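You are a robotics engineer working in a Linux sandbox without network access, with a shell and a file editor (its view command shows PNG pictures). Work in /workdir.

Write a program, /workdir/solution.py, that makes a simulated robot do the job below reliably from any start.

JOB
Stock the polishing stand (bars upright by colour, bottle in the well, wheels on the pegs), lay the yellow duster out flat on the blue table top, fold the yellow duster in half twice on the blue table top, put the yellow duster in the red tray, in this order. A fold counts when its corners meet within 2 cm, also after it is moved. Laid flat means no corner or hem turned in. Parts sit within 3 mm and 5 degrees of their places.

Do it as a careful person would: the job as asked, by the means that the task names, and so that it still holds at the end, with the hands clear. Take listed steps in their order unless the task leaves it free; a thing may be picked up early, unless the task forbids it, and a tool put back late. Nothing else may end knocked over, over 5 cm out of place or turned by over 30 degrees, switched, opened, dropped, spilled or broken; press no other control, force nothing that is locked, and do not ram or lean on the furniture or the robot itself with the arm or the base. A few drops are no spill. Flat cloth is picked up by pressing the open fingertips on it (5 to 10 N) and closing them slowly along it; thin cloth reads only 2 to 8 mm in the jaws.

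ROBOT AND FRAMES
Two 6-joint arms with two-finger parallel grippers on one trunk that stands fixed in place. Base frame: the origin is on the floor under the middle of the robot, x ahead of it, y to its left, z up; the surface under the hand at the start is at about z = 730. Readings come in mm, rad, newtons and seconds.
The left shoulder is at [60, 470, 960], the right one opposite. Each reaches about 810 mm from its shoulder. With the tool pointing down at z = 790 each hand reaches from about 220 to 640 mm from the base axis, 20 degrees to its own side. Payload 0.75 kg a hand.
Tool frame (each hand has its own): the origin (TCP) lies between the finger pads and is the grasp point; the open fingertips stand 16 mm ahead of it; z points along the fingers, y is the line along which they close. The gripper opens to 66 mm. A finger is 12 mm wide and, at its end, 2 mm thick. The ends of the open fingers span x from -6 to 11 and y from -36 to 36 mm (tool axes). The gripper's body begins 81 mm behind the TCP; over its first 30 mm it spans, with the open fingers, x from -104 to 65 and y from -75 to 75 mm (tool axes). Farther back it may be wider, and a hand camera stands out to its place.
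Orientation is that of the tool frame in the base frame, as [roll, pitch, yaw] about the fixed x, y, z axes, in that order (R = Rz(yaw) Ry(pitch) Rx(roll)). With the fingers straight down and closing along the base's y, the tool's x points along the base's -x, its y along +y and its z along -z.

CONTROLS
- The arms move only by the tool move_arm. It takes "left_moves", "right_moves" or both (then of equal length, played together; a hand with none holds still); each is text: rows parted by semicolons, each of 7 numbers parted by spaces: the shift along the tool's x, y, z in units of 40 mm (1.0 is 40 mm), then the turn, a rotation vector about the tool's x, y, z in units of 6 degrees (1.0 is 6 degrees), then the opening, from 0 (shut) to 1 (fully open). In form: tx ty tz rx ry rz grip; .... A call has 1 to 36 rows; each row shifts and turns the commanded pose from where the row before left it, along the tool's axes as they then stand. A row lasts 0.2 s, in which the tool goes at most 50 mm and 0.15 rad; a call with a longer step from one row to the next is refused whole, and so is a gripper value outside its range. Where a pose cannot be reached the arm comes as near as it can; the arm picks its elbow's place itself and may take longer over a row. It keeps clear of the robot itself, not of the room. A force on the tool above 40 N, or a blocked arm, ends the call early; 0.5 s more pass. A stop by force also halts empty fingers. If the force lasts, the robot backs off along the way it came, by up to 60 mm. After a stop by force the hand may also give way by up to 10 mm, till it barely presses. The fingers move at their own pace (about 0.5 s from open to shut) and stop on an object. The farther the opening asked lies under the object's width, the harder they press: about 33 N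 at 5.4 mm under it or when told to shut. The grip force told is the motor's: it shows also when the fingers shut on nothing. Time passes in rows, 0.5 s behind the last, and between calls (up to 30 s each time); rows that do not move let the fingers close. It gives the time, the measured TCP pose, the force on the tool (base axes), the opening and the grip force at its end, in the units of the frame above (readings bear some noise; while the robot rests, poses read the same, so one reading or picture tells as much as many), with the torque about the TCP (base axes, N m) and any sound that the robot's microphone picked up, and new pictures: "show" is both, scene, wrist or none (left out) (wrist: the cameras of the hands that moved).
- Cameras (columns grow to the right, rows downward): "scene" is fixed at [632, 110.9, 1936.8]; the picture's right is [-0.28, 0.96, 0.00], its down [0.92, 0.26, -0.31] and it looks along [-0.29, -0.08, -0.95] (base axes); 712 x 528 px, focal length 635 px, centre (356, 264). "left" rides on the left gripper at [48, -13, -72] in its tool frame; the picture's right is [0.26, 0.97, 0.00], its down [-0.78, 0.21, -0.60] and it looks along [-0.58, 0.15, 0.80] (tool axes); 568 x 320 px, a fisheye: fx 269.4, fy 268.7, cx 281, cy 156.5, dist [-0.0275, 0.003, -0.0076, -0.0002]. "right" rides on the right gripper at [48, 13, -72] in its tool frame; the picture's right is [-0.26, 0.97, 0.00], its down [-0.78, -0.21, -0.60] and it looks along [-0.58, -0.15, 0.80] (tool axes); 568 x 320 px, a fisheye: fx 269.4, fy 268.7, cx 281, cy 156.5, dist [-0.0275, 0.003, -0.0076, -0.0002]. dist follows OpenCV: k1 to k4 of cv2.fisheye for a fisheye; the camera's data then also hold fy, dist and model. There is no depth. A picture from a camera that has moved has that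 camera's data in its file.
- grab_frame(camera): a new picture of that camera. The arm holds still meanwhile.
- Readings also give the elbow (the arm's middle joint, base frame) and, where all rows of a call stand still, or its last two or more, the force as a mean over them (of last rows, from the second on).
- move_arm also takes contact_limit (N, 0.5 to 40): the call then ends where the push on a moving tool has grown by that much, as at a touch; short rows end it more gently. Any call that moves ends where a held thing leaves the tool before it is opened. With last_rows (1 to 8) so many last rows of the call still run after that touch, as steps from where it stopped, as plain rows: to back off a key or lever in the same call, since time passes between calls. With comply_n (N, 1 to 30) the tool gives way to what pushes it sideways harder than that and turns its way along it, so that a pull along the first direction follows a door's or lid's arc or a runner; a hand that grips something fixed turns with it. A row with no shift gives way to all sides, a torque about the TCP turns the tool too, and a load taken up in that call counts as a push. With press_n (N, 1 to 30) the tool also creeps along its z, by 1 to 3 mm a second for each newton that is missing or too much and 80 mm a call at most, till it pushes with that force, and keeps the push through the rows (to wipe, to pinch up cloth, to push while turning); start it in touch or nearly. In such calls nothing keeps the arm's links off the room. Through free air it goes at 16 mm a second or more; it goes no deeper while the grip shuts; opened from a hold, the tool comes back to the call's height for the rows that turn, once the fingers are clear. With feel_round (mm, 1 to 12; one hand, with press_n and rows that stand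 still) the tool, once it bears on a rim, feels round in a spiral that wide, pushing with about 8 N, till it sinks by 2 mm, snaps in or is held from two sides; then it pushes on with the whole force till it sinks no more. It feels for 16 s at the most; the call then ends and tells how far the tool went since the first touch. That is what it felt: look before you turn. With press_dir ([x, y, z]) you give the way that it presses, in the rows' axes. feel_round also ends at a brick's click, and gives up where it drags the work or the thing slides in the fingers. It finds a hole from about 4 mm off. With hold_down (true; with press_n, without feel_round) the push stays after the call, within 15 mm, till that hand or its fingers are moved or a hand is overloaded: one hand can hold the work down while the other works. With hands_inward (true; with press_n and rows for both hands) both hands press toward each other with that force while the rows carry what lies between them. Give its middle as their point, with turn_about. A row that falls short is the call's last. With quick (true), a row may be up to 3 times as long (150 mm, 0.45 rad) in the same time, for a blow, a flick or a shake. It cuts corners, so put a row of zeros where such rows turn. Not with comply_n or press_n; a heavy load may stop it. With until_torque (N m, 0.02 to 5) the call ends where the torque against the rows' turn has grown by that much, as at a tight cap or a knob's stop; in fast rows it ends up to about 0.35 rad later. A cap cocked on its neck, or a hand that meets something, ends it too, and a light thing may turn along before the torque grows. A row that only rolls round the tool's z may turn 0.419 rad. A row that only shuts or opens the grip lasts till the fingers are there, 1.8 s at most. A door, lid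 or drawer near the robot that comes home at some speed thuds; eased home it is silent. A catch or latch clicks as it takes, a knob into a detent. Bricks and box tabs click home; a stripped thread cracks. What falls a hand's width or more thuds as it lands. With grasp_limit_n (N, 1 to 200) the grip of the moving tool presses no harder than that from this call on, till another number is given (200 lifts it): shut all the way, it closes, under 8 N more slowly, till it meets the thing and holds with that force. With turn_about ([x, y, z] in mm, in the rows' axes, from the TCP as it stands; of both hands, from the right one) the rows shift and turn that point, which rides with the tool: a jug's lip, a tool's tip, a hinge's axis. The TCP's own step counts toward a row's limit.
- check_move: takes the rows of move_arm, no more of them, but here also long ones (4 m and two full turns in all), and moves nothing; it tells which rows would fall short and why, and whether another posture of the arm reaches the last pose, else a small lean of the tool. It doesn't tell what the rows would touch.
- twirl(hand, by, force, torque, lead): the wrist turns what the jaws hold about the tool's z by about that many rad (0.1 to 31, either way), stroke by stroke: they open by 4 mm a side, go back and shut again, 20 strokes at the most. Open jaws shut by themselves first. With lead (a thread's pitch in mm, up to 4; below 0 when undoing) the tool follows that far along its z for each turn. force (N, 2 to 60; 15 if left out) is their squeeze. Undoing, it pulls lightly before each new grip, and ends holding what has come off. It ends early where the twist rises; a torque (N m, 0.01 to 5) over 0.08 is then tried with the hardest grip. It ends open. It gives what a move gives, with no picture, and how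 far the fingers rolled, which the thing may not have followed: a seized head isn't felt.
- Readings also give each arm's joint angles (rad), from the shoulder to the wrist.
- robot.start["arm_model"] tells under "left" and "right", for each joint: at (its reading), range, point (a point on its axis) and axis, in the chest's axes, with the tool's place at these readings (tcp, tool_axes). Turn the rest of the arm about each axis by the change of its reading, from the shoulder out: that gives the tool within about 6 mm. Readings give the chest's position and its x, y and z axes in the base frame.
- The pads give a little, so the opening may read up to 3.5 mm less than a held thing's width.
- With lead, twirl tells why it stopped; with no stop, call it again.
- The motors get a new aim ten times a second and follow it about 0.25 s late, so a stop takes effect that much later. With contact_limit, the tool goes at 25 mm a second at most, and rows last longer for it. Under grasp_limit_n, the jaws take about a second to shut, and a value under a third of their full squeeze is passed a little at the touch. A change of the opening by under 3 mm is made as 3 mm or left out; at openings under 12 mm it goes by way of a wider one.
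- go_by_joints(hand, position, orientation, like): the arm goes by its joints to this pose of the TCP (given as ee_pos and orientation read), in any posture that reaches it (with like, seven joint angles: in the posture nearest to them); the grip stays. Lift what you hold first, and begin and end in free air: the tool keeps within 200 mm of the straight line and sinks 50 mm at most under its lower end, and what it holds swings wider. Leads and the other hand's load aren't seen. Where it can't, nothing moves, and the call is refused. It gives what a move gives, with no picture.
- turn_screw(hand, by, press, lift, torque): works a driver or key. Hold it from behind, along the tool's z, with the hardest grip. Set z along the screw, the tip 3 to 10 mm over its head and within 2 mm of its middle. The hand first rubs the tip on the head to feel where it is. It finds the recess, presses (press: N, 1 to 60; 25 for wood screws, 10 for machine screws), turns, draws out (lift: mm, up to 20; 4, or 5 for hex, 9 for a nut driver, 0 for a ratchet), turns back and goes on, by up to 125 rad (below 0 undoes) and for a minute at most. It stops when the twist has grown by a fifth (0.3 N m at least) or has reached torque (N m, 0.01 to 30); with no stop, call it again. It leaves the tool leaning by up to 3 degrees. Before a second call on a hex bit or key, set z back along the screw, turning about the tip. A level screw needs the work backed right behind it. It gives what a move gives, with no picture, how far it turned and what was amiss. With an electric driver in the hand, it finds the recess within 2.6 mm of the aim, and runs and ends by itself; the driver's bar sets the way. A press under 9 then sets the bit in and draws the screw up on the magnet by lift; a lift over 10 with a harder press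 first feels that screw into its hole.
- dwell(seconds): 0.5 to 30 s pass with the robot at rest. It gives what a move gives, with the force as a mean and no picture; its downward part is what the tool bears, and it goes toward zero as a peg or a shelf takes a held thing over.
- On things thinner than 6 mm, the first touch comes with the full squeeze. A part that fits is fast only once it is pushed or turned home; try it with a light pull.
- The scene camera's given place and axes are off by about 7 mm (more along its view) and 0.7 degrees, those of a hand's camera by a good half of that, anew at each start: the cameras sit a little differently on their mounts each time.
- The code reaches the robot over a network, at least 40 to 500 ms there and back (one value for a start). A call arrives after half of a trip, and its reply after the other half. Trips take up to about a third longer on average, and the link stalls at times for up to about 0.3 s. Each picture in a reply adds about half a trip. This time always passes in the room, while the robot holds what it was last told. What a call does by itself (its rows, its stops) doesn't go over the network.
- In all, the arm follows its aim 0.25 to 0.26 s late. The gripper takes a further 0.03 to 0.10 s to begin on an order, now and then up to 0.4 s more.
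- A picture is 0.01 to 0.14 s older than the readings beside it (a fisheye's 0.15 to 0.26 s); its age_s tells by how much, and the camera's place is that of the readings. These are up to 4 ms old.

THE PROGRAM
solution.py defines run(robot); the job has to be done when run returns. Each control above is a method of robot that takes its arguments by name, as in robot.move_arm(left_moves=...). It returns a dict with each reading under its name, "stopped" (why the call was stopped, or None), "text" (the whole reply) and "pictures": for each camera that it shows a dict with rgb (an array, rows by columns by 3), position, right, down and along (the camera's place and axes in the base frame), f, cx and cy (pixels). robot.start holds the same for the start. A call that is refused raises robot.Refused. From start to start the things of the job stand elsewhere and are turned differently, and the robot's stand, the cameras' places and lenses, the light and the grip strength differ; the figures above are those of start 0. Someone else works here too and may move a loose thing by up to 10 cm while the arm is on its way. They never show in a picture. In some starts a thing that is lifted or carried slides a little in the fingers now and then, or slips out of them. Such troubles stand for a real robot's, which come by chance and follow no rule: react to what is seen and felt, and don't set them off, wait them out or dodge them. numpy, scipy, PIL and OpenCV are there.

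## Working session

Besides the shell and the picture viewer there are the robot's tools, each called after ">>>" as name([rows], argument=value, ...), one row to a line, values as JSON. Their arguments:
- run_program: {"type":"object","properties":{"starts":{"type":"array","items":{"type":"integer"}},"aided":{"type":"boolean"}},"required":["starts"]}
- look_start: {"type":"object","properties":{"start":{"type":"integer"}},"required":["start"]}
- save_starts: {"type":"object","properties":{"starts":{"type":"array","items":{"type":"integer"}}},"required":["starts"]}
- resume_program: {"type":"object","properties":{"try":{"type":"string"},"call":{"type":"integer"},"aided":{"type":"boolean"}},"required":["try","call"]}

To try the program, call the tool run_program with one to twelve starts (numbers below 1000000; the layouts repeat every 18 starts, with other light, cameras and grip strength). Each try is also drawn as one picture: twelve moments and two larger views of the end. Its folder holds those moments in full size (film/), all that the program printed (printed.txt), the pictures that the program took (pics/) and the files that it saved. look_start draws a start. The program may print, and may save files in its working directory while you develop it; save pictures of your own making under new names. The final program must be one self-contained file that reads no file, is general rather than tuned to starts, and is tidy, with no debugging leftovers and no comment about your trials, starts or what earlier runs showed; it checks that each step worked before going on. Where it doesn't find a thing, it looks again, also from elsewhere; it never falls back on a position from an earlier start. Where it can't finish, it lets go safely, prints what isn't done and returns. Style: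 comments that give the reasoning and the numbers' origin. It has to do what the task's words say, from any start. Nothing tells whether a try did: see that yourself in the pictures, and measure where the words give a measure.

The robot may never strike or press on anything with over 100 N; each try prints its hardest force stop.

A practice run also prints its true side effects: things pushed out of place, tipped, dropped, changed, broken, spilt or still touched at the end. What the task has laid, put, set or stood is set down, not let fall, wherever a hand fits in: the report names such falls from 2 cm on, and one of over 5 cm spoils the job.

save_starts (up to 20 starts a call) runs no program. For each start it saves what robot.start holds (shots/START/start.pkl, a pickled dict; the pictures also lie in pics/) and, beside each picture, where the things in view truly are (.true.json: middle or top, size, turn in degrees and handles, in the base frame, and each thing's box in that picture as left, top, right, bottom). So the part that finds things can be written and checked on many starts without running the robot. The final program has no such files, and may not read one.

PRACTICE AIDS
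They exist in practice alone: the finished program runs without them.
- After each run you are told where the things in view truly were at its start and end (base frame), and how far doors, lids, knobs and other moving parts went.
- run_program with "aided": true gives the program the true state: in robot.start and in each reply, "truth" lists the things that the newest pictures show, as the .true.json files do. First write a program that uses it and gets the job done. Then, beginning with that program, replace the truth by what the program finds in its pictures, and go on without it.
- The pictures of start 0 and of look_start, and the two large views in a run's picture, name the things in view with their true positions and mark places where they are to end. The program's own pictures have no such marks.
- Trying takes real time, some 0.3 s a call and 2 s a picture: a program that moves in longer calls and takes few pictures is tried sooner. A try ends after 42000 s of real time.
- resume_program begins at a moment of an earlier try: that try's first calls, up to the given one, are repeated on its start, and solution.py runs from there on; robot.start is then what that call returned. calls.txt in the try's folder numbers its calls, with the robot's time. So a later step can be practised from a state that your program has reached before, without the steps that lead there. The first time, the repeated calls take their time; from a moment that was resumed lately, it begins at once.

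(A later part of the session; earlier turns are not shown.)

```bash
cd /workdir && cat src/10_arm.py && cat src/30_world.py
```

```text
# ---------------------------------------------------------------- arms

ROW_MM, ROW_RAD = 48.0, 0.145           # just under what a row may do


class Arm:
    """One arm. Its joint angles are taken in the right arm's sense and always with the elbow up."""

    def __init__(self, name, start):
        self.name = name
        model = start["arm_model"][name]
        points, chest = np.array(model["point"]), np.array([0.0, 0.0, start["chest position"][2]])
        upper = points[3] - points[1]
        self.shoulder = points[1] + chest
        self.upper, self.fore = norm(upper), norm(points[5] - points[3])
        self.hand = norm(np.array(model["tcp"]) - points[5])
        self.crook = np.arctan2(norm(upper[:2]), upper[2]) - model["at"][1]
        ranges = np.delete(np.array(model["range"]), 2, axis=0)
        # Stay off the joints' ends, off the stretched elbow and off the straight wrist.
        self.low = np.maximum(ranges[:, 0] + 0.08, [-9, -9, self.crook + 0.27, -2.0, 0.2, -9])
        self.high = np.minimum(ranges[:, 1] - 0.06, [9, 9, 2.75, 2.0, 9, 9])
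        self.offset = np.zeros(6)       # true joint angles less their readings, found by calibration
        self.side = np.zeros(6)         # the way each joint last moved, -1 to 1
        self.slack = np.zeros(3)        # how far the aim lies inside what the hand presses on
        self.aim_R = DOWN.copy()        # rows are given in the commanded axes; they start straight down
        self.opening = FULL_OPEN
        self.read(start)

    def read(self, reply):
        turn = Rotation.from_euler("xyz", reply[self.name + "_orientation"]).as_matrix()
        self.read_pose = Pose(reply[self.name + "_ee_pos"], turn)
        self.read_q = self.solve(self.read_pose)
        self.width = reply[self.name + "_width"]
        self.force = np.array(reply[self.name + "_contact_force"])

    @property
    def q(self):
        return self.read_q + self.offset

    @property
    def pose(self):
        return self.forward(self.q)

    def joints_at(self, q):
        """Elbow and wrist."""
        heading = rot_z(q[0])
        elbow = self.shoulder + heading @ rot_y(q[1] + self.crook)[:, 2] * self.upper
        return elbow, elbow + heading @ rot_y(q[1] + q[2])[:, 2] * self.fore

    def forward(self, q):
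        R = rot_z(q[0]) @ rot_y(q[1] + q[2]) @ rot_z(q[3]) @ rot_y(q[4]) @ rot_z(q[5])
        return Pose(self.joints_at(q)[1] + self.hand * R[:, 2], R)

    def solve(self, pose):
        """Joint angles for a tool pose; beyond its reach the arm comes out stretched."""
        w = pose.p - self.hand * pose.R[:, 2] - self.shoulder
        cos_bend = (w @ w - self.upper ** 2 - self.fore ** 2) / (2 * self.upper * self.fore)
        bend = np.arccos(np.clip(cos_bend, -1, 1))
        slope = np.arctan2(np.hypot(w[0], w[1]), w[2])
        slope -= np.arctan2(self.fore * np.sin(bend), self.upper + self.fore * np.cos(bend))
        heading = np.arctan2(w[1], w[0])
        M = (rot_z(heading) @ rot_y(slope + bend)).T @ pose.R
        return np.array([heading, slope - self.crook, bend + self.crook, np.arctan2(M[1, 2], M[0, 2]),
                         np.arccos(np.clip(M[2, 2], -1, 1)), np.arctan2(M[2, 1], -M[2, 0])])

    def room(self, pose):
        """How far the joint nearest to its limit stays off it; below zero the pose is out of reach."""
        q = self.solve(pose)
        return min((q - self.low).min(), (self.high - q).min())

    def play(self, q):
        """How far friction leaves each joint behind its aim: half the gap between the step responses
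        in the two directions. It grows with the load, so at the shoulder with the wrist's reach."""
        reach = norm((self.joints_at(q)[1] - self.shoulder)[:2])
        return np.array([2.2, 2.5 + 0.028 * reach, 4.0, 2.0, 2.0, 1.0]) * 1e-3

    def aims(self, path):
        """Poses to command so that the true hand runs through `path`, friction allowed for."""
        last, side = self.q, self.side.copy()
        poses, sides = [self.forward(self.read_q + self.play(last) * side).moved(self.slack)], [side]
        for pose in path:
            q = np.clip(self.solve(pose), self.low - 0.05, self.high + 0.05)
            side = np.clip(side + (q - last) / 1e-3, -1, 1)     # a step of 2 mrad counts as a reversal
            poses.append(self.forward(q - self.offset + self.play(q) * side))
            sides.append(side)
            last = q
        return poses, sides

    def swing(self, goal, here=None, speed=34.0):
        """A path through free air: the TCP on a straight line, the wrist unwinding as its joints must."""
        here = here or self.pose
        q0, q1 = self.solve(here), self.solve(goal)

        def along(part):
            by_joints = self.forward(q0 + part * (q1 - q0))
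            return Pose(here.p + part * (goal.p - here.p), by_joints.R)

        steps = [along(part) for part in np.linspace(0, 1, 9)]
        if min(self.room(pose) for pose in steps[1:-1]) < min(0.0, self.room(here)):
            def along(part):
                return self.forward(q0 + part * (q1 - q0))
            steps = [along(part) for part in np.linspace(0, 1, 9)]
        return [along(part) for part in eased(rows_needed(steps, speed))]


def rows_needed(poses, speed):
    pairs = list(zip(poses, poses[1:]))
    return max(sum(norm(b.p - a.p) for a, b in pairs) / speed,
               sum(norm(rotvec(b.R @ a.R.T)) for a, b in pairs) / 0.11)


def eased(rows):
    """Fractions of a way that takes `rows` rows at full speed, with a soft start and stop."""
    count = int(np.ceil(rows + (1.5 if rows > 1 else 0.5)))
    index = np.arange(count) + 0.5
    pace = np.minimum(1.0, np.minimum(index, count - index) / 1.5)
    return np.cumsum(pace) / pace.sum()


def line(start, goal, speed=30.0):
    """A straight path, `speed` mm a row at the most."""
    return [start.toward(goal, part) for part in eased(rows_needed([start, goal], speed))]


def through(poses, speed=30.0):
    return [pose for a, b in zip(poses, poses[1:]) for pose in line(a, b, speed)]


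class Mover:
    """Plays paths of true tool poses on the robot."""

    def __init__(self, robot):
        self.robot = robot
        self.left, self.right = Arm("left", robot.start), Arm("right", robot.start)
        self.arms = (self.left, self.right)

    def other(self, arm):
        return self.left if arm is self.right else self.right

    def play(self, paths, openings=None, pressing=False, **options):
        """Run {arm: poses}. `openings` gives an arm one width, or one for each pose.

        With `pressing` the path ends against something. Returns why the robot stopped, or None.
        """
        count = max(len(path) for path in paths.values())
        tracks = {}
        for arm, path in paths.items():
            widths = list(np.atleast_1d((openings or {}).get(arm, arm.opening)))
            widths += widths[-1:] * (count - len(widths))
            tracks[arm] = (*arm.aims(list(path) + [path[-1]] * (count - len(path))), widths)
        rows = {arm: [] for arm in paths}
        for i in range(count):
            pieces = max(max(norm(aims[i + 1].p - aims[i].p) / ROW_MM,
                             norm(rotvec(aims[i + 1].R @ aims[i].R.T)) / ROW_RAD)
                         for aims, _, _ in tracks.values())
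            pieces = int(pieces / (3 if options.get("quick") else 1)) + 1
            for arm, (aims, sides, widths) in tracks.items():
                step = ((aims[i + 1].p - aims[i].p) / pieces, rotvec(aims[i + 1].R @ aims[i].R.T) / pieces)
                rows[arm] += [(*step, widths[i], sides[i + 1])] * pieces
        stopped = None
        for first in range(0, len(next(iter(rows.values()))), 36):
            stopped = self.send({arm: rows[arm][first:first + 36] for arm in paths}, options)
            if stopped:
                break
        for arm, path in paths.items():
            short = path[-1].p[2] - arm.pose.p[2]
            arm.slack = min(0.0, short) * UP if pressing and not stopped else np.zeros(3)
        return stopped

    def send(self, rows, options):
        texts, turns = {}, {}
        for arm, steps in rows.items():
            R, lines, turns[arm] = arm.aim_R, [], []
            for shift, turn, width, _ in steps:
                numbers = [*(R.T @ shift / 40), *(R.T @ turn / (6 * DEG)), np.clip(width / FULL_OPEN, 0, 1)]
                lines.append(" ".join("%.5f" % number for number in numbers))
                R = rot(turn) @ R
                turns[arm].append(R)
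            texts[arm.name + "_moves"] = ";".join(lines)
        reply = self.robot.move_arm(**texts, **options)
        for arm in self.arms:
            arm.read(reply)
        for arm, steps in rows.items():
            done = -1
            if reply["stopped"]:
                words = reply["stopped"].replace(":", " ").replace(",", " ").split()
                numbers = [int(b) for a, b in zip(words, words[1:]) if a == "row" and b.isdigit()]
                done = min(numbers[0], len(steps)) - 1 if numbers else -1
            arm.aim_R, arm.opening, arm.side = turns[arm][done], steps[done][2], steps[done][3]
            if norm(rotvec(arm.aim_R @ arm.read_pose.R.T)) > 5 * DEG:
                arm.aim_R = arm.read_pose.R     # the robot has taken its aim back to where it stands
        return reply["stopped"]

    def go(self, arm, *goals, speed=30.0, opening=None, **options):
        """Straight lines through the goals."""
        openings = None if opening is None else {arm: opening}
        return self.play({arm: through([arm.pose, *goals], speed)}, openings, **options)

    def hold_still(self, openings, rows=1, **options):
        """Rows without motion, in which the fingers go to {arm: width, or one width for each row}."""
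        steps = {arm: [(np.zeros(3), np.zeros(3), width, arm.side) for width in np.resize(widths, rows)]
                 for arm, widths in openings.items()}
        return self.send(steps, options)

    def press(self, arm, force, way):
        """Creep straight down, by about `way` mm, till the hand pushes with `force`."""
        rows = min(36, int(max(0.0, way) / 3.2) + 4)        # through the air it creeps 16 mm a second
        self.play({arm: [arm.pose.raised(-1.5)] * rows}, pressing=True,
                  press_n=force, press_dir=list(arm.aim_R.T @ -UP))

    def settle(self, goals, within=1.2, tries=3):
        """Correct what friction has left between the hands and their goals."""
        for _ in range(tries):
            off = {arm: [goal] for arm, goal in goals.items()
                   if norm((arm.pose.p - goal.p) * [1, 1, 0.5]) > within}
            if not off:
                return
            self.play(off)
# ---------------------------------------------------------------- the fixed things and calibration

# The stand in its own frame (middle of the plate, on the table), measured in close pictures of it.
PLATE_HALF, PLATE_TOP, RACK_TOP, PEG_TOP = (62.0, 130.0), 8.0, 26.5, 38.0
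STAND_BOX = (-62.0, 62.0, -130.0, 130.0, 0.0, RACK_TOP)
RACK = (11.3, 62.3, -70.5, 130.4)
POCKETS = [(36.7, 28.0 + 60.1 * k) for k in (-1, 0, 1)]
TAG_X, TAG_HALF = (13.7, 21.4), 17.0
WELL, WELL_RADIUS = (35.0, -100.0), 23.0
PEGS = [(-25.0, 85.2 * k) for k in (1, 0, -1)]
BAR_COLOURS = ("blue", "green", "brown")


def stand_edges():
    (x, y), z = PLATE_HALF, PLATE_TOP
    edges = [edge_line((-x, -y, z), (-x, y, z), (1, 0, 0), RED),
             edge_line((-x, -y, z), (10, -y, z), (0, 1, 0), RED),
             edge_line((-x, y, z), (5, y, z), (0, -1, 0), RED),
             edge_box(*RACK, RACK_TOP, RED, 1),
             edge_ring((*WELL, RACK_TOP - 0.6), WELL_RADIUS, RED, 1),
             edge_ring((WELL[0] - 0.2, WELL[1], RACK_TOP - 0.6), 16.8, RED, -1)]
    for px, py in POCKETS:
        edges.append(edge_box(*TAG_X, py - TAG_HALF, py + TAG_HALF, RACK_TOP, (0.5, 0.2, 0.3), -1, 2.5))
        # The far wall's chamfer is bright, so that edge shows 1.6 mm short of the opening's.
        edges.append(edge_box(px - 12.6, px + 10.7, py - 19.0, py + 19.0, RACK_TOP, GREEN, -1))
    return np.vstack(edges)


def table_edges():
    """The near edge and both ends of the blue top; the far edge lies in the wall's shade."""
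    x, y = TABLE_HALF - 0.7             # the rim is a little rounded
    return np.vstack([edge_line((-x, -y, 0), (-x, y, 0), (1, 0, 0), BLUISH, 10),
                      edge_line((-x, -y, 0), (x, -y, 0), (0, 1, 0), BLUE, 10),
                      edge_line((-x, y, 0), (x, y, 0), (0, -1, 0), BLUE, 10)])


def fingertip_edges(width):
    """The outline of both fingertips as the hand camera sees it, in the tool frame."""
    edges = []
    for side in (-1, 1):
        near, far = np.array([8.2, side * width / 2, TIP]), np.array([-1.4, side * width / 2, TIP])
        edges += [edge_line(near, far, (0, -side, 0), LIGHT, 0.8),
                  edge_line(near + (0, side * 0.5, 0), near + (1.4, side * 9.0, -14), (0, 0, 1), LIGHT, 1.2),
                  edge_line(far, far + (-2.1, 0, -14), (0, -side, 0), LIGHT, 1.2)]
    return np.vstack(edges)


STAND_EDGES, TABLE_EDGES = stand_edges(), table_edges()


def finger_bodies(width):
    """Corner points of two convex bodies that hold the fingers, in the tool frame."""
    return [np.array([(x, side * (width / 2 + y), z) for z, xs, ys in
                      ((TIP, (-2, 9), (0, 2)), (-35, (-11, 16), (0, 36)), (-62, (-16, 24), (0, 46)))
                      for x in xs for y in ys]) for side in (-1, 1)]


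def box_points(x0, x1, y0, y1, z0, z1):
    return np.array(list(itertools.product((x0, x1), (y0, y1), (z0, z1))), float)


def arm_bodies(arm):
    """Corner points of convex bodies that hold an arm, in the base frame."""
    elbow, wrist = arm.joints_at(arm.q)
    cube, pose = box_points(-55, 55, -55, 55, -55, 55), arm.pose
    return [np.vstack([cube + arm.shoulder, cube + elbow]), np.vstack([cube + elbow, cube + wrist]),
            pose(box_points(-115, 70, -80, 80, -200, -60)), *(pose(body) for body in finger_bodies(arm.width))]


class World(Mover):
    """The robot with what its cameras have learnt about its own errors and the fixed things.

    The joints' readings are off by a constant angle each, and every camera sits a little off its
    given place. All of these are fitted together to the edges of the stand and of the table.
    """

    # How far each unknown may be expected to be off: a little over what the robot's description gives.
    SPREAD = {"scene": [6.0, 6.0, 12.0] + [0.7 * DEG] * 3, "stand": [50.0, 50.0, 0.2], "table": [50.0, 50.0, 0.2]}
    for hand in ("left", "right"):
        SPREAD[hand] = [0.7 * DEG] * 3 + [3 * DEG] * 3
        SPREAD[hand + " mount"] = [4.0, 4.0, 6.0] + [0.3 * DEG] * 3

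    def __init__(self, robot):
        super().__init__(robot)
        self.errors = {name: np.zeros(len(spread)) for name, spread in self.SPREAD.items()}
        pictures = robot.start["pictures"]
        self.given = {"scene": given_pose(pictures["scene"])}
        for arm in self.arms:
            self.given[arm.name] = arm.read_pose.inv() * given_pose(pictures[arm.name])
        self.sightings, self.references = [], {}
        self.tag_votes = np.zeros((len(POCKETS), len(BAR_COLOURS)))

    def mount(self, arm, errors=None):
        """The hand camera in the tool frame."""
        error = (errors or self.errors)[arm.name + " mount"]
        return self.given[arm.name].moved(error[:3], error[3:])

    def camera_pose(self, arm, read_q, errors):
        if arm is None:
            return self.given["scene"].moved(errors["scene"][:3], errors["scene"][3:])
        return arm.forward(read_q + errors[arm.name]) * self.mount(arm, errors)

    def thing_pose(self, name, errors=None):
        return on_table(*(self.given[name] + (errors or self.errors)[name]))

    @property
    def stand(self):
        return self.thing_pose("stand")

    @property
    def table(self):
        return self.thing_pose("table")

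    def look(self, arm=None):
        """A new picture from an arm's camera, or from the scene camera."""
        name = arm.name if arm else "scene"
        picture = self.robot.grab_frame(camera=name)["pictures"][name]
        read_q = arm.read_q if arm else None
        view = View(picture, self.camera_pose(arm, read_q, self.errors))
        view.arm, view.read_q = arm, read_q
        if arm:
            rows, columns = np.indices(view.clear.shape)
            view.clear = np.hypot(columns - view.lens.centre[0], rows - view.lens.centre[1]) < 265   # the lens's rim
            for body in finger_bodies(arm.width):
                view.cover(arm.pose(body), 3)
        else:
            for body in arm_bodies(self.left) + arm_bodies(self.right):
                view.cover(body, 0)
            view.cover(box_points(-240, PLATFORM_X, -590, 590, PLATFORM_Z - 60, PLATFORM_Z), 0)
        if name not in self.references:
            self.references[name] = view.table_chroma(self.over_table(view.spots(), -10))
        view.reference = self.references[name]
        return view

    def over_table(self, points, margin=0.0):
        """Which points lie over the blue top, widened by `margin`; till that is found, right ahead."""
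        if "table" not in self.given:
            return (np.abs(points[..., :2] - (450, 100)) < (200, 400)).all(-1)
        return (np.abs(self.table.inv()(points)[..., :2]) < TABLE_HALF + margin).all(-1)

    def seen_from(self, view, thing, errors=None):
        """The camera's pose in a thing's frame."""
        errors = errors or self.errors
        if thing == "fingers":
            return self.mount(view.arm, errors)
        return self.thing_pose(thing, errors).inv() * self.camera_pose(view.arm, view.read_q, errors)

    def adjust(self, scale=0.6):
        """Fit all errors to all sightings."""
        names = list(self.SPREAD)
        spread = np.concatenate([self.SPREAD[name] for name in names])
        cuts = np.cumsum([len(self.SPREAD[name]) for name in names])[:-1]

        def residuals(x):
            errors = dict(zip(names, np.split(x, cuts)))
            # Neighbouring samples share their errors, so each counts for less than its own 0.3 px.
            return np.concatenate([x / spread] + [
                softened(matches.misses(self.seen_from(matches.view, thing, errors)), scale) * 0.7
                for thing, matches in self.sightings])

        x = least_squares(residuals, np.concatenate([self.errors[name] for name in names]),
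                          x_scale=spread, max_nfev=12).x
        self.errors = dict(zip(names, np.split(x, cuts)))
        for arm in self.arms:
            arm.offset = self.errors[arm.name]

    def sight_stand(self, view, search):
        """Match the stand's edges, from a camera whose direction may be `search` off. True if found."""
        guess = self.seen_from(view, "stand")
        steps = np.arange(-search, search + 1e-6, 0.8 * DEG) if search else [0.0]
        rolls = (-3 * DEG, 0.0, 3 * DEG) if search else [0.0]
        trials = [guess * Pose(R=rot(turn)) for turn in itertools.product(steps, steps, rolls)]
        trials.sort(key=lambda pose: -edge_score(view, pose, STAND_EDGES[::2]))
        fits = []
        for trial in trials[:4]:
            x, hits, sought = fit_edges(view, STAND_EDGES, lambda x: trial.moved(x[:3], x[3:]),
                                        [10.0] * 3 + [0.05] * 3, (6, 4, 3, 2))
            fits.append((hits, sought, trial.moved(x[:3], x[3:])))
        hits, sought, pose = max(fits, key=lambda fit: fit[0])
        note("stand seen", view.arm.name, hits, sought)
        if hits < max(50, 0.5 * sought):
            return False
        self.sightings.append(("stand", Matches(view, pose, STAND_EDGES, 2)))
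        for k, (_, y) in enumerate(POCKETS):
            pixels = view.project([(np.mean(TAG_X), y + dy, RACK_TOP) for dy in range(-12, 13, 4)], pose)
            columns, rows = np.rint(pixels[view.shows(pixels)]).astype(int).T
            self.tag_votes[k] += [view.painted(colour)[rows, columns].sum() for colour in BAR_COLOURS]
        return True

    def sight_fingers(self, views):
        """Match the fingertips' outline, which ties the camera's mount to the jaws.

        In the mean of several pictures the dark fingers stay sharp and all else blurs to grey.
        """
        arm = views[0].arm
        mean = View(dict(views[0].picture, rgb=np.mean([view.rgb for view in views], 0)), views[0].pose)
        mean.arm = arm
        edges, guess = fingertip_edges(arm.width), self.given[arm.name]
        trials = [guess.moved(shift) for shift in itertools.product(range(-10, 11), range(-8, 9), range(-12, 13, 4))]
        trial = max(trials, key=lambda pose: edge_score(mean, pose, edges[::2]))
        x, hits, sought = fit_edges(mean, edges, trial.moved, [3.0] * 3, (6, 4, 3, 2))
        note("fingers seen", arm.name, hits, sought, trial.moved(x).p - guess.p)
        if hits > 0.5 * sought:
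            self.sightings += 2 * [("fingers", Matches(mean, trial.moved(x), edges, 2))]

    def sight_table(self, view, reach):
        matches = Matches(view, self.seen_from(view, "table"), TABLE_EDGES, reach)
        self.sightings.append(("table", matches))

    def park(self, *arms):
        """Beside the shoulders the hands hide nothing of the table from above."""
        paths = {}
        for arm in arms or self.arms:
            outward = np.sign(arm.shoulder[1])
            goal = Pose(arm.shoulder + (215, outward * 170, 10), hand_turn(outward * 20 * DEG))
            if norm(arm.pose.p - goal.p) > 40:
                paths[arm] = arm.swing(goal)
        if paths:
            self.play(paths)

    def find_table_and_stand(self, view):
        """First places of both in the scene camera's picture. True if they are found."""
        def best_of(edges, trials, blur):
            return max(trials, key=lambda t: edge_score(view, on_table(*t).inv() * view.pose, edges, blur))

        blue = blobs((norm(view.chroma - view.reference) < 0.09) & view.clear, 5000)
        if not blue:
            return False
        spots = view.lift(mask_pixels(grown(blue[0], -2)), 0)[:, :2]
        middle = np.percentile(spots, (1, 99), axis=0).mean(0)
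        trials = itertools.product(middle[0] + np.arange(-60, 61, 10), middle[1] + np.arange(-100, 101, 10),
                                   np.arange(-8, 9, 2) * DEG)
        self.given["table"] = np.array(best_of(TABLE_EDGES[::2], trials, 3.0))

        grey = blobs(grown(grown(view.painted("grey") & self.over_table(view.spots(), -15), -2), 2), 1500)
        if not grey:
            return False
        middle = np.median(view.lift(mask_pixels(grey[0]), 12), 0)
        trials = itertools.product(middle[0] + np.arange(-18, 19, 6), middle[1] + np.arange(-18, 19, 6),
                                   np.arange(-180, 180, 4) * DEG)
        self.given["stand"] = np.array(best_of(STAND_EDGES[::3], trials, 2.0))
        for reach in (6, 4, 2, 2):
            self.sightings = [("stand", Matches(view, self.seen_from(view, "stand"), STAND_EDGES, reach))]
            self.sight_table(view, 2 * reach)
            self.adjust(reach / 4)
        matches = self.sightings[0][1]
        note("scene stand", matches.hits(self.seen_from(view, "stand")), matches.sought, self.stand.p, self.table.p)
        return matches.hits(self.seen_from(view, "stand")) > 0.45 * matches.sought

    def viewpoint(self, arm, target, yaw, lean, lowest=150.0):
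        """The nearest pose in reach whose camera has `target` in the free part of its picture."""
        R = hand_turn(yaw, lean)
        sight = R @ unit(np.array([-0.4, -0.08 * np.sign(self.given[arm.name].p[1]), 0.92]))
        for distance in range(150, 560, 20):
            pose = Pose(target - distance * sight - R @ self.given[arm.name].p, R)
            if (pose.p[2] > TABLE_Z + lowest and arm.room(pose) > 0.03 and pose.p[0] > PLATFORM_X + 60
                    and pose.p[0] < self.table.p[0] + TABLE_HALF[0] - 150):
                return pose
        return None

    def calibrate(self):
        self.park()
        if not any(self.find_table_and_stand(self.look()) for _ in range(3)):
            raise Failed("the stand and the table were not found")
        # Views of the stand that differ in heading and lean separate the joints' errors;
        # views along the table's edges carry the fit into the rest of the left arm's work space.
        plans = {self.right: [(0, 0), (50, 10), (-45, 0), (80, 25), (10, -20), (25, 30)],
                 self.left: [(-55, 20), (-85, 30), (-30, 35), (-110, 20), (-65, 40)]}
        for arm, turns in plans.items():
            views, seen = [], 0
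            for yaw, lean in turns:
                pose = self.viewpoint(arm, self.stand.p, yaw * DEG, lean * DEG)
                if pose is None or seen == 4:
                    continue
                self.play({arm: arm.swing(pose)})
                views.append(self.look(arm))
                if self.sight_stand(views[-1], 2.4 * DEG if seen else 8.8 * DEG):
                    seen += 1
                    self.adjust()
            if not seen:
                raise Failed("the %s hand's camera did not find the stand" % arm.name)
            for spot, yaw in (((-170, -50), -130), ((-150, 330), 70)) if arm is self.left else (((-170, -250), 120),):
                pose = self.viewpoint(arm, self.table((*spot, 0)), yaw * DEG, 0.0)
                if pose is not None:
                    self.play({arm: arm.swing(pose)})
                    views.append(self.look(arm))
            self.park(arm)
            self.sight_fingers(views)
            earlier = list(self.sightings)
            for reach in (8, 4, 2):
                self.sightings = list(earlier)
                for view in views:
                    self.sight_table(view, reach)
                self.adjust(max(0.6, reach / 4))


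def note(*words):
    pass


cloth_truth = checkpoint = note
```

```bash
cd /workdir && for s in 0 1 2 7 8 10 12; do echo "start $s: $(grep -o 'DOING.*' runs/045_start$s/out.txt | tail -1) $(grep -o 'RECT.*' runs/045_start$s/out.txt | python3 -c "
import sys,re
for l in sys.stdin:
    m=re.search(r'\] (\d+\.\d+) \[',l)
    if m: print('%.2f'%((float(m.group(1))/292)**2),end=' ')
") wall $(tail -1 runs/045_start$s/out.txt | cut -c1-22)"; done; python3 dev/sv.py 7 1.7 045_start2:tag=SPREAD 045_start7:tag=SPREAD
```

```text
start 0: DOING TTWL!L 0.29 0.23 0.34 0.77 0.77 1.00  wall [315 750s 1537w] GAPS 
start 1: DOING TRTWTWWLLLLLL 0.29 0.25 0.26 0.31 0.30 0.40 0.38 0.75 0.79 0.78 0.80 0.80 0.79  wall 
start 2: DOING TTTRT!TTWWTWTW 0.32 0.37 0.33 0.34 0.34 0.34 0.22 0.36 0.50 0.50 0.35 0.49 0.55  wall 
start 7: DOING TW!WLLOTWLTTWT 0.30 0.47 0.50 0.64 0.98 0.97 0.55 0.43 0.62 0.63 0.50 0.51 0.72  wall 
start 8: DOING TWTWTT!T!TTTTWW 0.30 0.45 0.81 0.63 0.39 0.39 0.40 0.39 0.28 0.31 0.30 0.41 0.43  wall 
start 10: DOING TWT!TTWTTTTWTW 0.26 0.35 0.36 0.36 0.40 0.28 0.31 0.24 0.27 0.31 0.39 0.43 0.53  wall 
start 12: DOING TWW!WLILOTTRRT 0.27 0.26 0.35 0.39 0.89 0.98 0.99 0.99 0.58 0.28 0.39 0.40 0.40  wall 
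```

View /workdir/v/a.png

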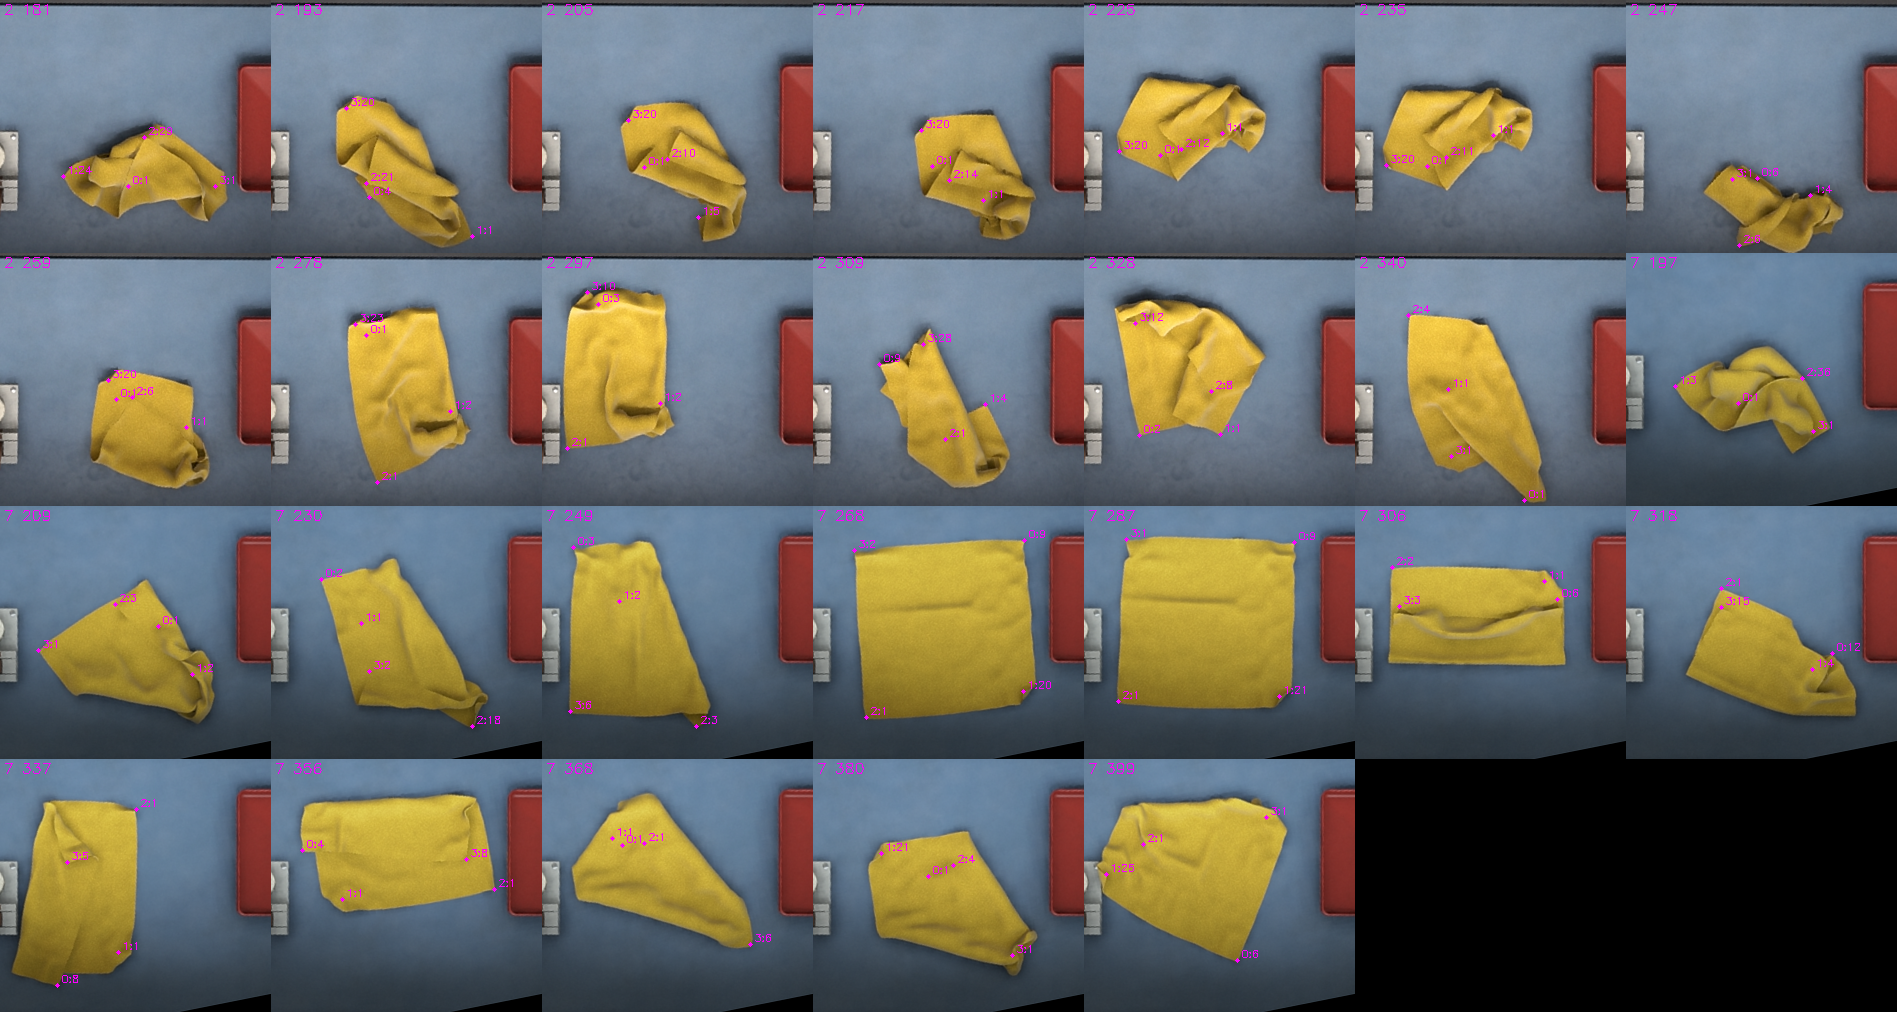

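```bash
cd /workdir && dev/fk.sh 080 081 082; python3 dev/sv.py 4 1.0 080:all 081:all 082:all
```

```text
== 080_start0
300 JOB all2(w,c)
306 left w 6.10
307 pinched! [[305,-55,13],[306,-58,6],[288,222,1],[292,215,4]]  top 35.00 
309 up [[295,110,103],[300,91,76],[289,247,1],[293,240,4]]  top 105.00 
309 end [348.3 246.4] -0.37 [ 3.9 71.4]
311 laid [[295,202,60],[300,165,34],[289,248,1],[292,241,3]]  top 60.00 
311 tips [345.3 191.6 751. ] [347.4 192.4]
315 = f2 [[300,221,46],[293,177,23],[289,248,1],[292,241,3]] top 46.00 {10: 50,20: 54,21: 74,30: 48,31: 67,32: 8} [149. 148.]
326 comb left [12.4 14.5 13.7 13.4 12.4 12.7]
329 = cb [[298,288,35],[306,279,34],[307,288,1],[309,278,3]] top 45.00 {10: 12,20: 35,21: 34,30: 35,31: 31,32: 10} [150. 143.]
== 081_start0
300 JOB G(END_SIDE=-1); all2(w,c)
306 left w 3.20
307 pinched! [[274,-61,1],[283,-64,1],[314,221,1],[308,218,1]]  top 27.00 
309 Traceback (most recent call last):
 exec(job,globals(),dict(w=w,c=cloth))
 c = f2(w,c); views(w,c); c = cb(w,c); views(w,c); return c
 def f2(w,c): w.fold_along(c); return rel(w,f2)
 end,way = self.duster().end(-out,size[0],middle,60)
 raise Lost
<run_path>.Lost

== 082_start0
300 JOB G(END_OUT=12.,END_TAB=48.,END_TILT=4.); all2(w,c)
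306 left w 3.70
307 pinched! [[304,-58,1],[308,-54,1],[288,230,1],[292,223,4]]  top 38.00 
309 Traceback (most recent call last):
 exec(job,globals(),dict(w=w,c=cloth))
 c = f2(w,c); views(w,c); c = cb(w,c); views(w,c); return c
 def f2(w,c): w.fold_along(c); return rel(w,f2)
 end,way = self.duster().end(-out,size[0],middle,60)
 raise Lost
<run_path>.Lost
```

View /workdir/v/a.png

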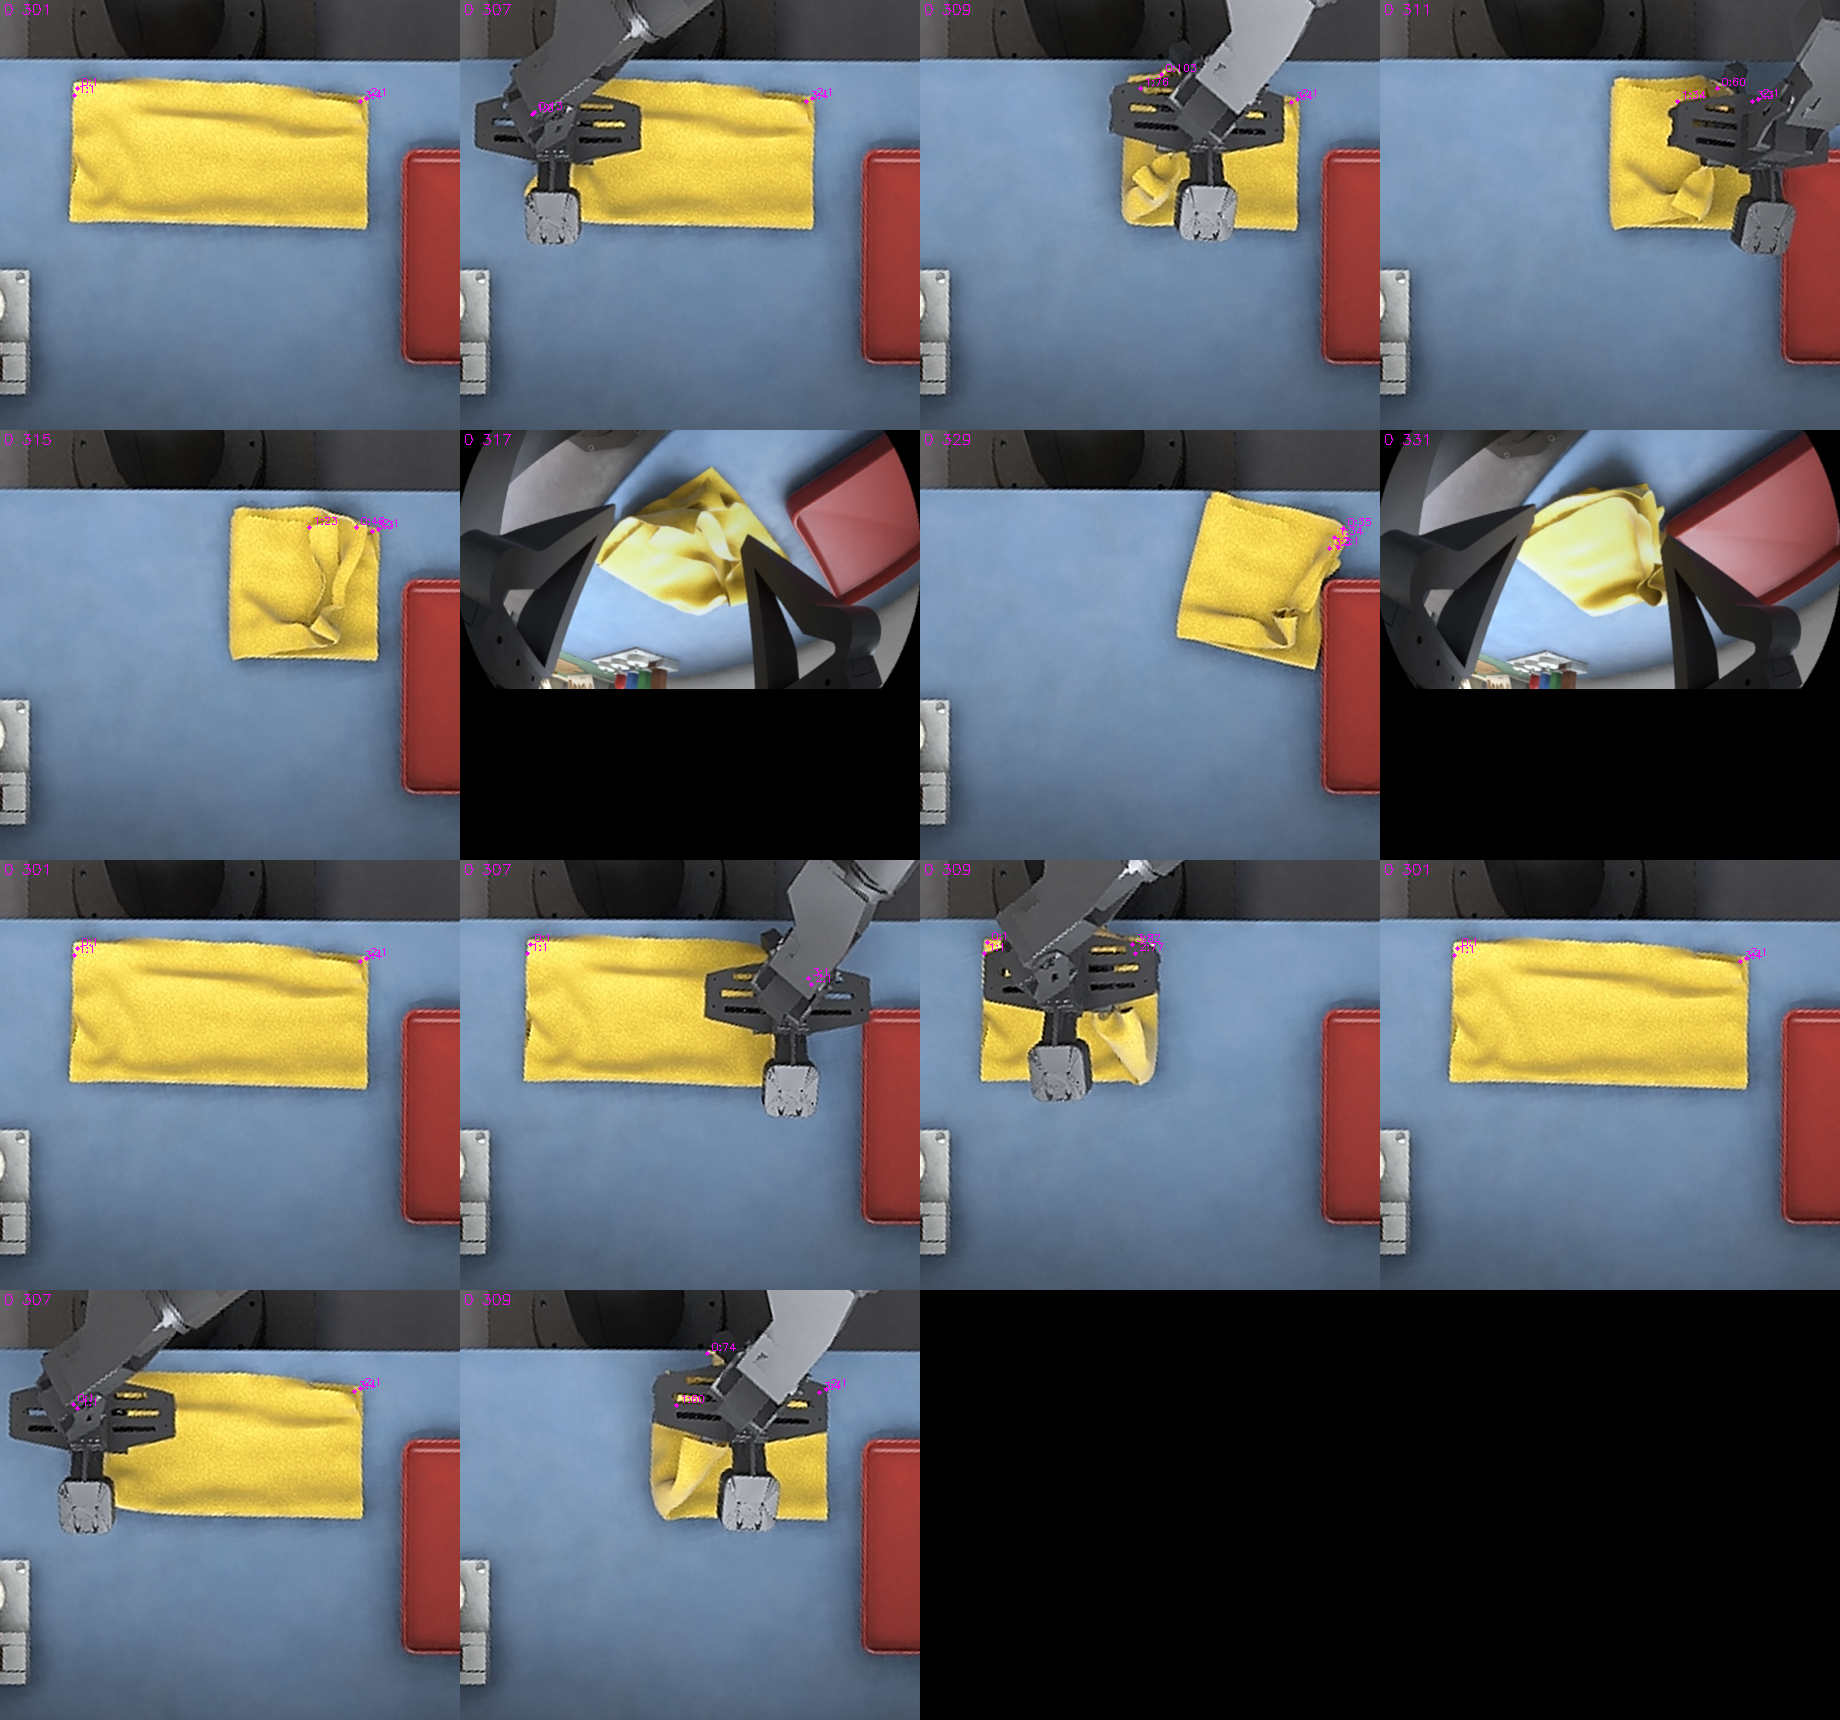

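```bash
cd /workdir && python3 - <<'P'
import re
s=open('src/80_fold.py').read()
a=s.index("    def straddle"); b=s.index("    def arc")
s=s[:a]+'''    def fingertip_at(self, point, R, way, width):
        """The pose with the axes R in which, of the jaws opened to `width`, the fingertip toward `way` is at a point."""
        return Pose(point - R @ PINCH - R[:, 1] * np.sign(R[:2, 1] @ way) * width / 2, R)

    def straddle(self, arm, edge, inward, span, out, thickness):
        """Take all the layers at an edge: one finger pins them, while the other comes from `out` mm outside and
        pushes them up into a ridge. A pinch from above would get the top layer only."""
        level = self.pinch_pose(arm, edge + (span / 2 - out) * inward, left_of(inward), span=span)
        if level is None:
            raise Lost

        def pose(pin, width):
            # The inner finger stands on the layers, and the outer one has to stay on the table all the same.
            tilt = np.arctan(thickness / max(width, END_LEAST))
            return self.fingertip_at(pin, rot(tilt * np.cross(-UP, np.r_[inward, 0])) @ level.R, inward, width)

        pin = at(edge + (span - out) * inward, thickness)
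        self.touch(arm, pose(pin, span), span, PRESS)
        pin = pin + arm.pose.p - pose(pin, span).p
        widths = np.r_[np.linspace(span, 13, int(span / END_STEP) - 1)[1:], 0, 0]
        self.stroke(arm, [pose(pin, max(width, 8)) for width in widths], widths, PRESS)
        note("pinched", arm.name, pin - (0, 0, 730), tips(arm) - pin, arm.width)
        self.check_hold(arm)

'''+s[b:]
s=s.replace("self.straddle(arm, cloth.nearest(end + END_DX * ahead), -out, END_SPAN, END_OUT)","self.straddle(arm, cloth.nearest(end + END_DX * ahead), -out, END_SPAN, END_OUT, END_THICK)")
s=s.replace("((0.06, 0.3 * END_TOP), (0.25, 0.8 * END_TOP), (0.5, END_TOP), (0.7, 0.85 * END_TOP))","((0.06, 0.3 * END_TOP), (0.25, 0.8 * END_TOP), (0.45, END_TOP), (0.6, 0.95 * END_TOP))")
s=s.replace("part * 8 * DEG, part * turn","part * END_PITCH * DEG, part * turn").replace("((0.4, 0.65 * END_TOP), (0.85, 34), (1, 18))","((0.45, 0.68 * END_TOP), (0.88, 36), (1, 18))")
s=s.replace("END_TOP, END_DX, END_TILT, END_STILL, END_SIDE, END_SPEED = 100.0, 0.0, 3.0, 0.45, 1, 13","END_TOP, END_DX, END_THICK, END_LEAST, END_STEP, END_SIDE, END_SPEED, END_PITCH = 90.0, 0.0, 5.0, 25.0, 5.0, 1, 13, 25")
a=s.index("    def comb(")
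s=s[:a]+'''    def unroll(self, spot, way, lead, thickness):
        """Set the shut jaws down `lead` mm before a spot and slide them there. Then one fingertip pins the duster,
        and the other strokes on along `way`."""
        options = [(*option, arm) for arm in self.arms
                   for option in self.pinch_options(arm, spot + 33 * way, left_of(way), (0, -15, 15), FULL_OPEN)]
        for _, level, arm in sorted(options, key=lambda option: option[0]):
            R = rot(IRON_TILT * DEG * np.cross(np.r_[way, 0], UP)) @ level.R      # so that the pinning finger bears the load
            first, last = (self.fingertip_at(at(point, thickness), R, -way, 0) for point in (spot - lead * way, spot))
            if min(arm.room(first), arm.room(hovering(first, 75))) > 0.02:
                self.fly(arm, hovering(first, 75), opening=0)
                self.go(arm, first.raised(4), last.raised(4), speed=10)
                self.press(arm, 4, 4)
                pin, widths = tips(arm), np.linspace(13, FULL_OPEN, 11)
                self.stroke(arm, [self.fingertip_at(pin, R, -way, width) for width in widths], widths, 4)
                note("unroll", arm.name, pin - (0, 0, 730), tips(arm) - pin)
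                self.go(arm, hovering(arm.pose, FLIGHT), speed=15)
                return

'''+s[a:]
s=s.replace("COMB_HEIGHT = 13.0","IRON_TILT = 1.5\nCOMB_HEIGHT = 13.0")
open('src/80_fold.py','w').write(s)
m=open('dev/main_k4.py').read()
m=m.replace("def all2(w, c):","""def ir(w, cloth, *places, **k):
    m, ahead, size = cloth.frame(); way = END_SIDE * left_of(ahead); end, way = cloth.end(way, size[0], m, 60); ahead = -END_SIDE * left_of(way)
    for aside, back, lead in places: w.unroll(end + aside * ahead - back * way, way, lead, 12.0)
    return rel(w, 'ir')
def all3(w, c):
    c = f2(w, c); c = ir(w, c, (-40, 80, 18)); c = ir(w, c, (30, 80, 18)); c = ir(w, c, (-55, 62, 5)); views(w, c); return c
def all2(w, c):""")
open('dev/main_k4.py','w').write(m)
P
cat > dev/queue.txt <<'E'
all3(w,c)
G(END_SIDE=-1); all3(w,c)
E
./b.sh main_k4; grep -n "def fly" -A22 src/*.py | head -50; grep -n "def hovering" -A6 src/*.py; grep -n "FLIGHT =" src/*.py
```

```text
src/45_room.py:65:    def fly(self, arm, goal, load=np.zeros((0, 3)), opening=None, but=None):
src/45_room.py-66-        """Swing to a goal, by the lowest arc that keeps the hand and its load (tool frame) clear."""
src/45_room.py-67-        columns, here = self.obstacles(but), arm.pose
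src/45_room.py-68-        points = np.vstack([hand_points(max(arm.width, opening or 0)), load])
src/45_room.py-69-        enough = min(15.0, columns.clearance(here(points)) - 3, columns.clearance(goal(points)) - 3)
src/45_room.py-70-        ways = []
src/45_room.py-71-        for height in (0, FLIGHT + 10, FLIGHT + 50, FLIGHT + 100):
src/45_room.py-72-            a, b = (pose.raised(max(0.0, TABLE_Z + height - pose(points)[:, 2].min())) for pose in (here, goal))
src/45_room.py-73-            path = (line(here, a) if a.p[2] > here.p[2] else []) + arm.swing(b, a)
src/45_room.py-74-            path += line(b, goal) if b.p[2] > goal.p[2] else []
src/45_room.py-75-            ways.append((min(columns.clearance(pose(points)) for pose in path), path))
src/45_room.py-76-            if ways[-1][0] > enough:
src/45_room.py-77-                break
src/45_room.py-78-        return self.play({arm: max(ways, key=lambda way: way[0])[1]}, None if opening is None else {arm: opening})
src/50_stock.py:34:def hovering(tool, height):
src/50_stock.py-35-    """The tool drawn back along the fingers till their tips are so high over the table."""
src/50_stock.py-36-    tips = tool((TIP_X, 0, TIP))[2] - TABLE_Z
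src/50_stock.py-37-    return tool.backed(max(0.0, height - tips) / -tool.R[2, 2])
src/50_stock.py-38-
src/50_stock.py-39-
src/50_stock.py-40-class Seat:
src/45_room.py:4:FLIGHT = 105.0                          # over the table; the tallest thing, the bottle in its well, is 86
```

>>> resume_program(try="079_start0", call=300, aided=true)

```text
start 0: the program ran to its end; ended at 731 s after 6 calls; force stops 0; side effects: duster is still touched; picture: runs/083_start0/film.png
truly, at the start (base frame, mm): compound bar middle [380.0, -221.0, 766.0], turned -118.0 degrees; compound bar middle [386.0, -277.0, 766.0], turned 44.0 degrees; compound bar middle [316.0, 28.0, 766.0], turned 109.0 degrees; felt wheel middle [332.0, -69.0, 739.0], turned 58.0 degrees; felt wheel middle [305.0, -216.0, 739.0], turned 76.0 degrees; felt wheel middle [303.0, -331.0, 739.0], turned 110.0 degrees; polish bottle middle [433.0, -381.0, 770.0], turned -48.0 degrees; yellow duster middle [505.0, 97.0, 750.0], its own corners [[527.0, 59.0, 731.0], [508.0, -37.0, 733.0], [458.0, 104.0, 799.0], [561.0, 197.0, 731.0]], 30% lying open; blue table top top [493.0, 80.0, 730.0], turned 90.0 degrees; red tray top [450.0, 375.0, 734.0], turned 90.0 degrees; red tray middle [450.0, 375.0, 742.0], turned -90.0 degrees
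truly, at the end (base frame, mm): compound bar middle [562.0, -142.0, 774.0], turned -91.0 degrees; compound bar middle [563.0, -201.0, 774.0], turned 90.0 degrees; compound bar middle [563.0, -263.0, 774.0], turned 90.0 degrees; felt wheel middle [500.0, -146.0, 747.0], turned 20.0 degrees; felt wheel middle [500.0, -314.0, 747.0], turned 47.0 degrees; felt wheel middle [500.0, -230.0, 747.0], turned 88.0 degrees; polish bottle middle [561.0, -330.0, 778.0], turned -1.0 degrees; yellow duster middle [346.0, 91.0, 734.0], its own corners [[277.0, -50.0, 731.0], [286.0, -47.0, 731.0], [288.0, 236.0, 731.0], [292.0, 229.0, 734.0]], 47% lying open; blue table top top [493.0, 80.0, 730.0], turned 90.0 degrees; red tray top [450.0, 375.0, 734.0], turned 90.0 degrees; brown spares box left lid wing middle [332.0, -685.0, 731.0], turned to 0.0 degrees (shut 90.0, open 0.0); brown spares box lid flap middle [428.0, -587.0, 731.0], turned to 0.0 degrees (shut 90.0, open 0.0); brown spares box lid middle [428.0, -688.0, 731.0], turned to 0.0 degrees (shut 90.0, open 0.0); brown spares box left back ear middle [322.0, -795.0, 731.0], turned to 0.0 degrees (shut 90.0, open 0.0); brown spares box back wall middle [428.0, -795.0, 731.0], turned to -0.0 degrees (shut 90.0, open 0.0); brown spares box right lid wing middle [524.0, -685.0, 731.0], turned to 0.0 degrees (shut 90.0, open 0.0)
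truly, parts that move: brown spares box left lid wing turns from 90 (shut) to 0 (open) degrees: 0 at the start, 0 to 0 on the way, 0 at the end; brown spares box lid flap turns from 90 (shut) to 0 (open) degrees: 0 at the start, 0 to 0 on the way, 0 at the end; brown spares box lid turns from 90 (shut) to 0 (open) degrees: 0 at the start, 0 to 0 on the way, 0 at the end; brown spares box left back ear turns from 90 (shut) to 0 (open) degrees: 0 at the start, 0 to 0 on the way, 0 at the end; brown spares box back wall turns from 90 (shut) to 0 (open) degrees: -0 at the start, -0 to -0 on the way, -0 at the end; brown spares box right lid wing turns from 90 (shut) to 0 (open) degrees: 0 at the start, 0 to 0 on the way, 0 at the end
```

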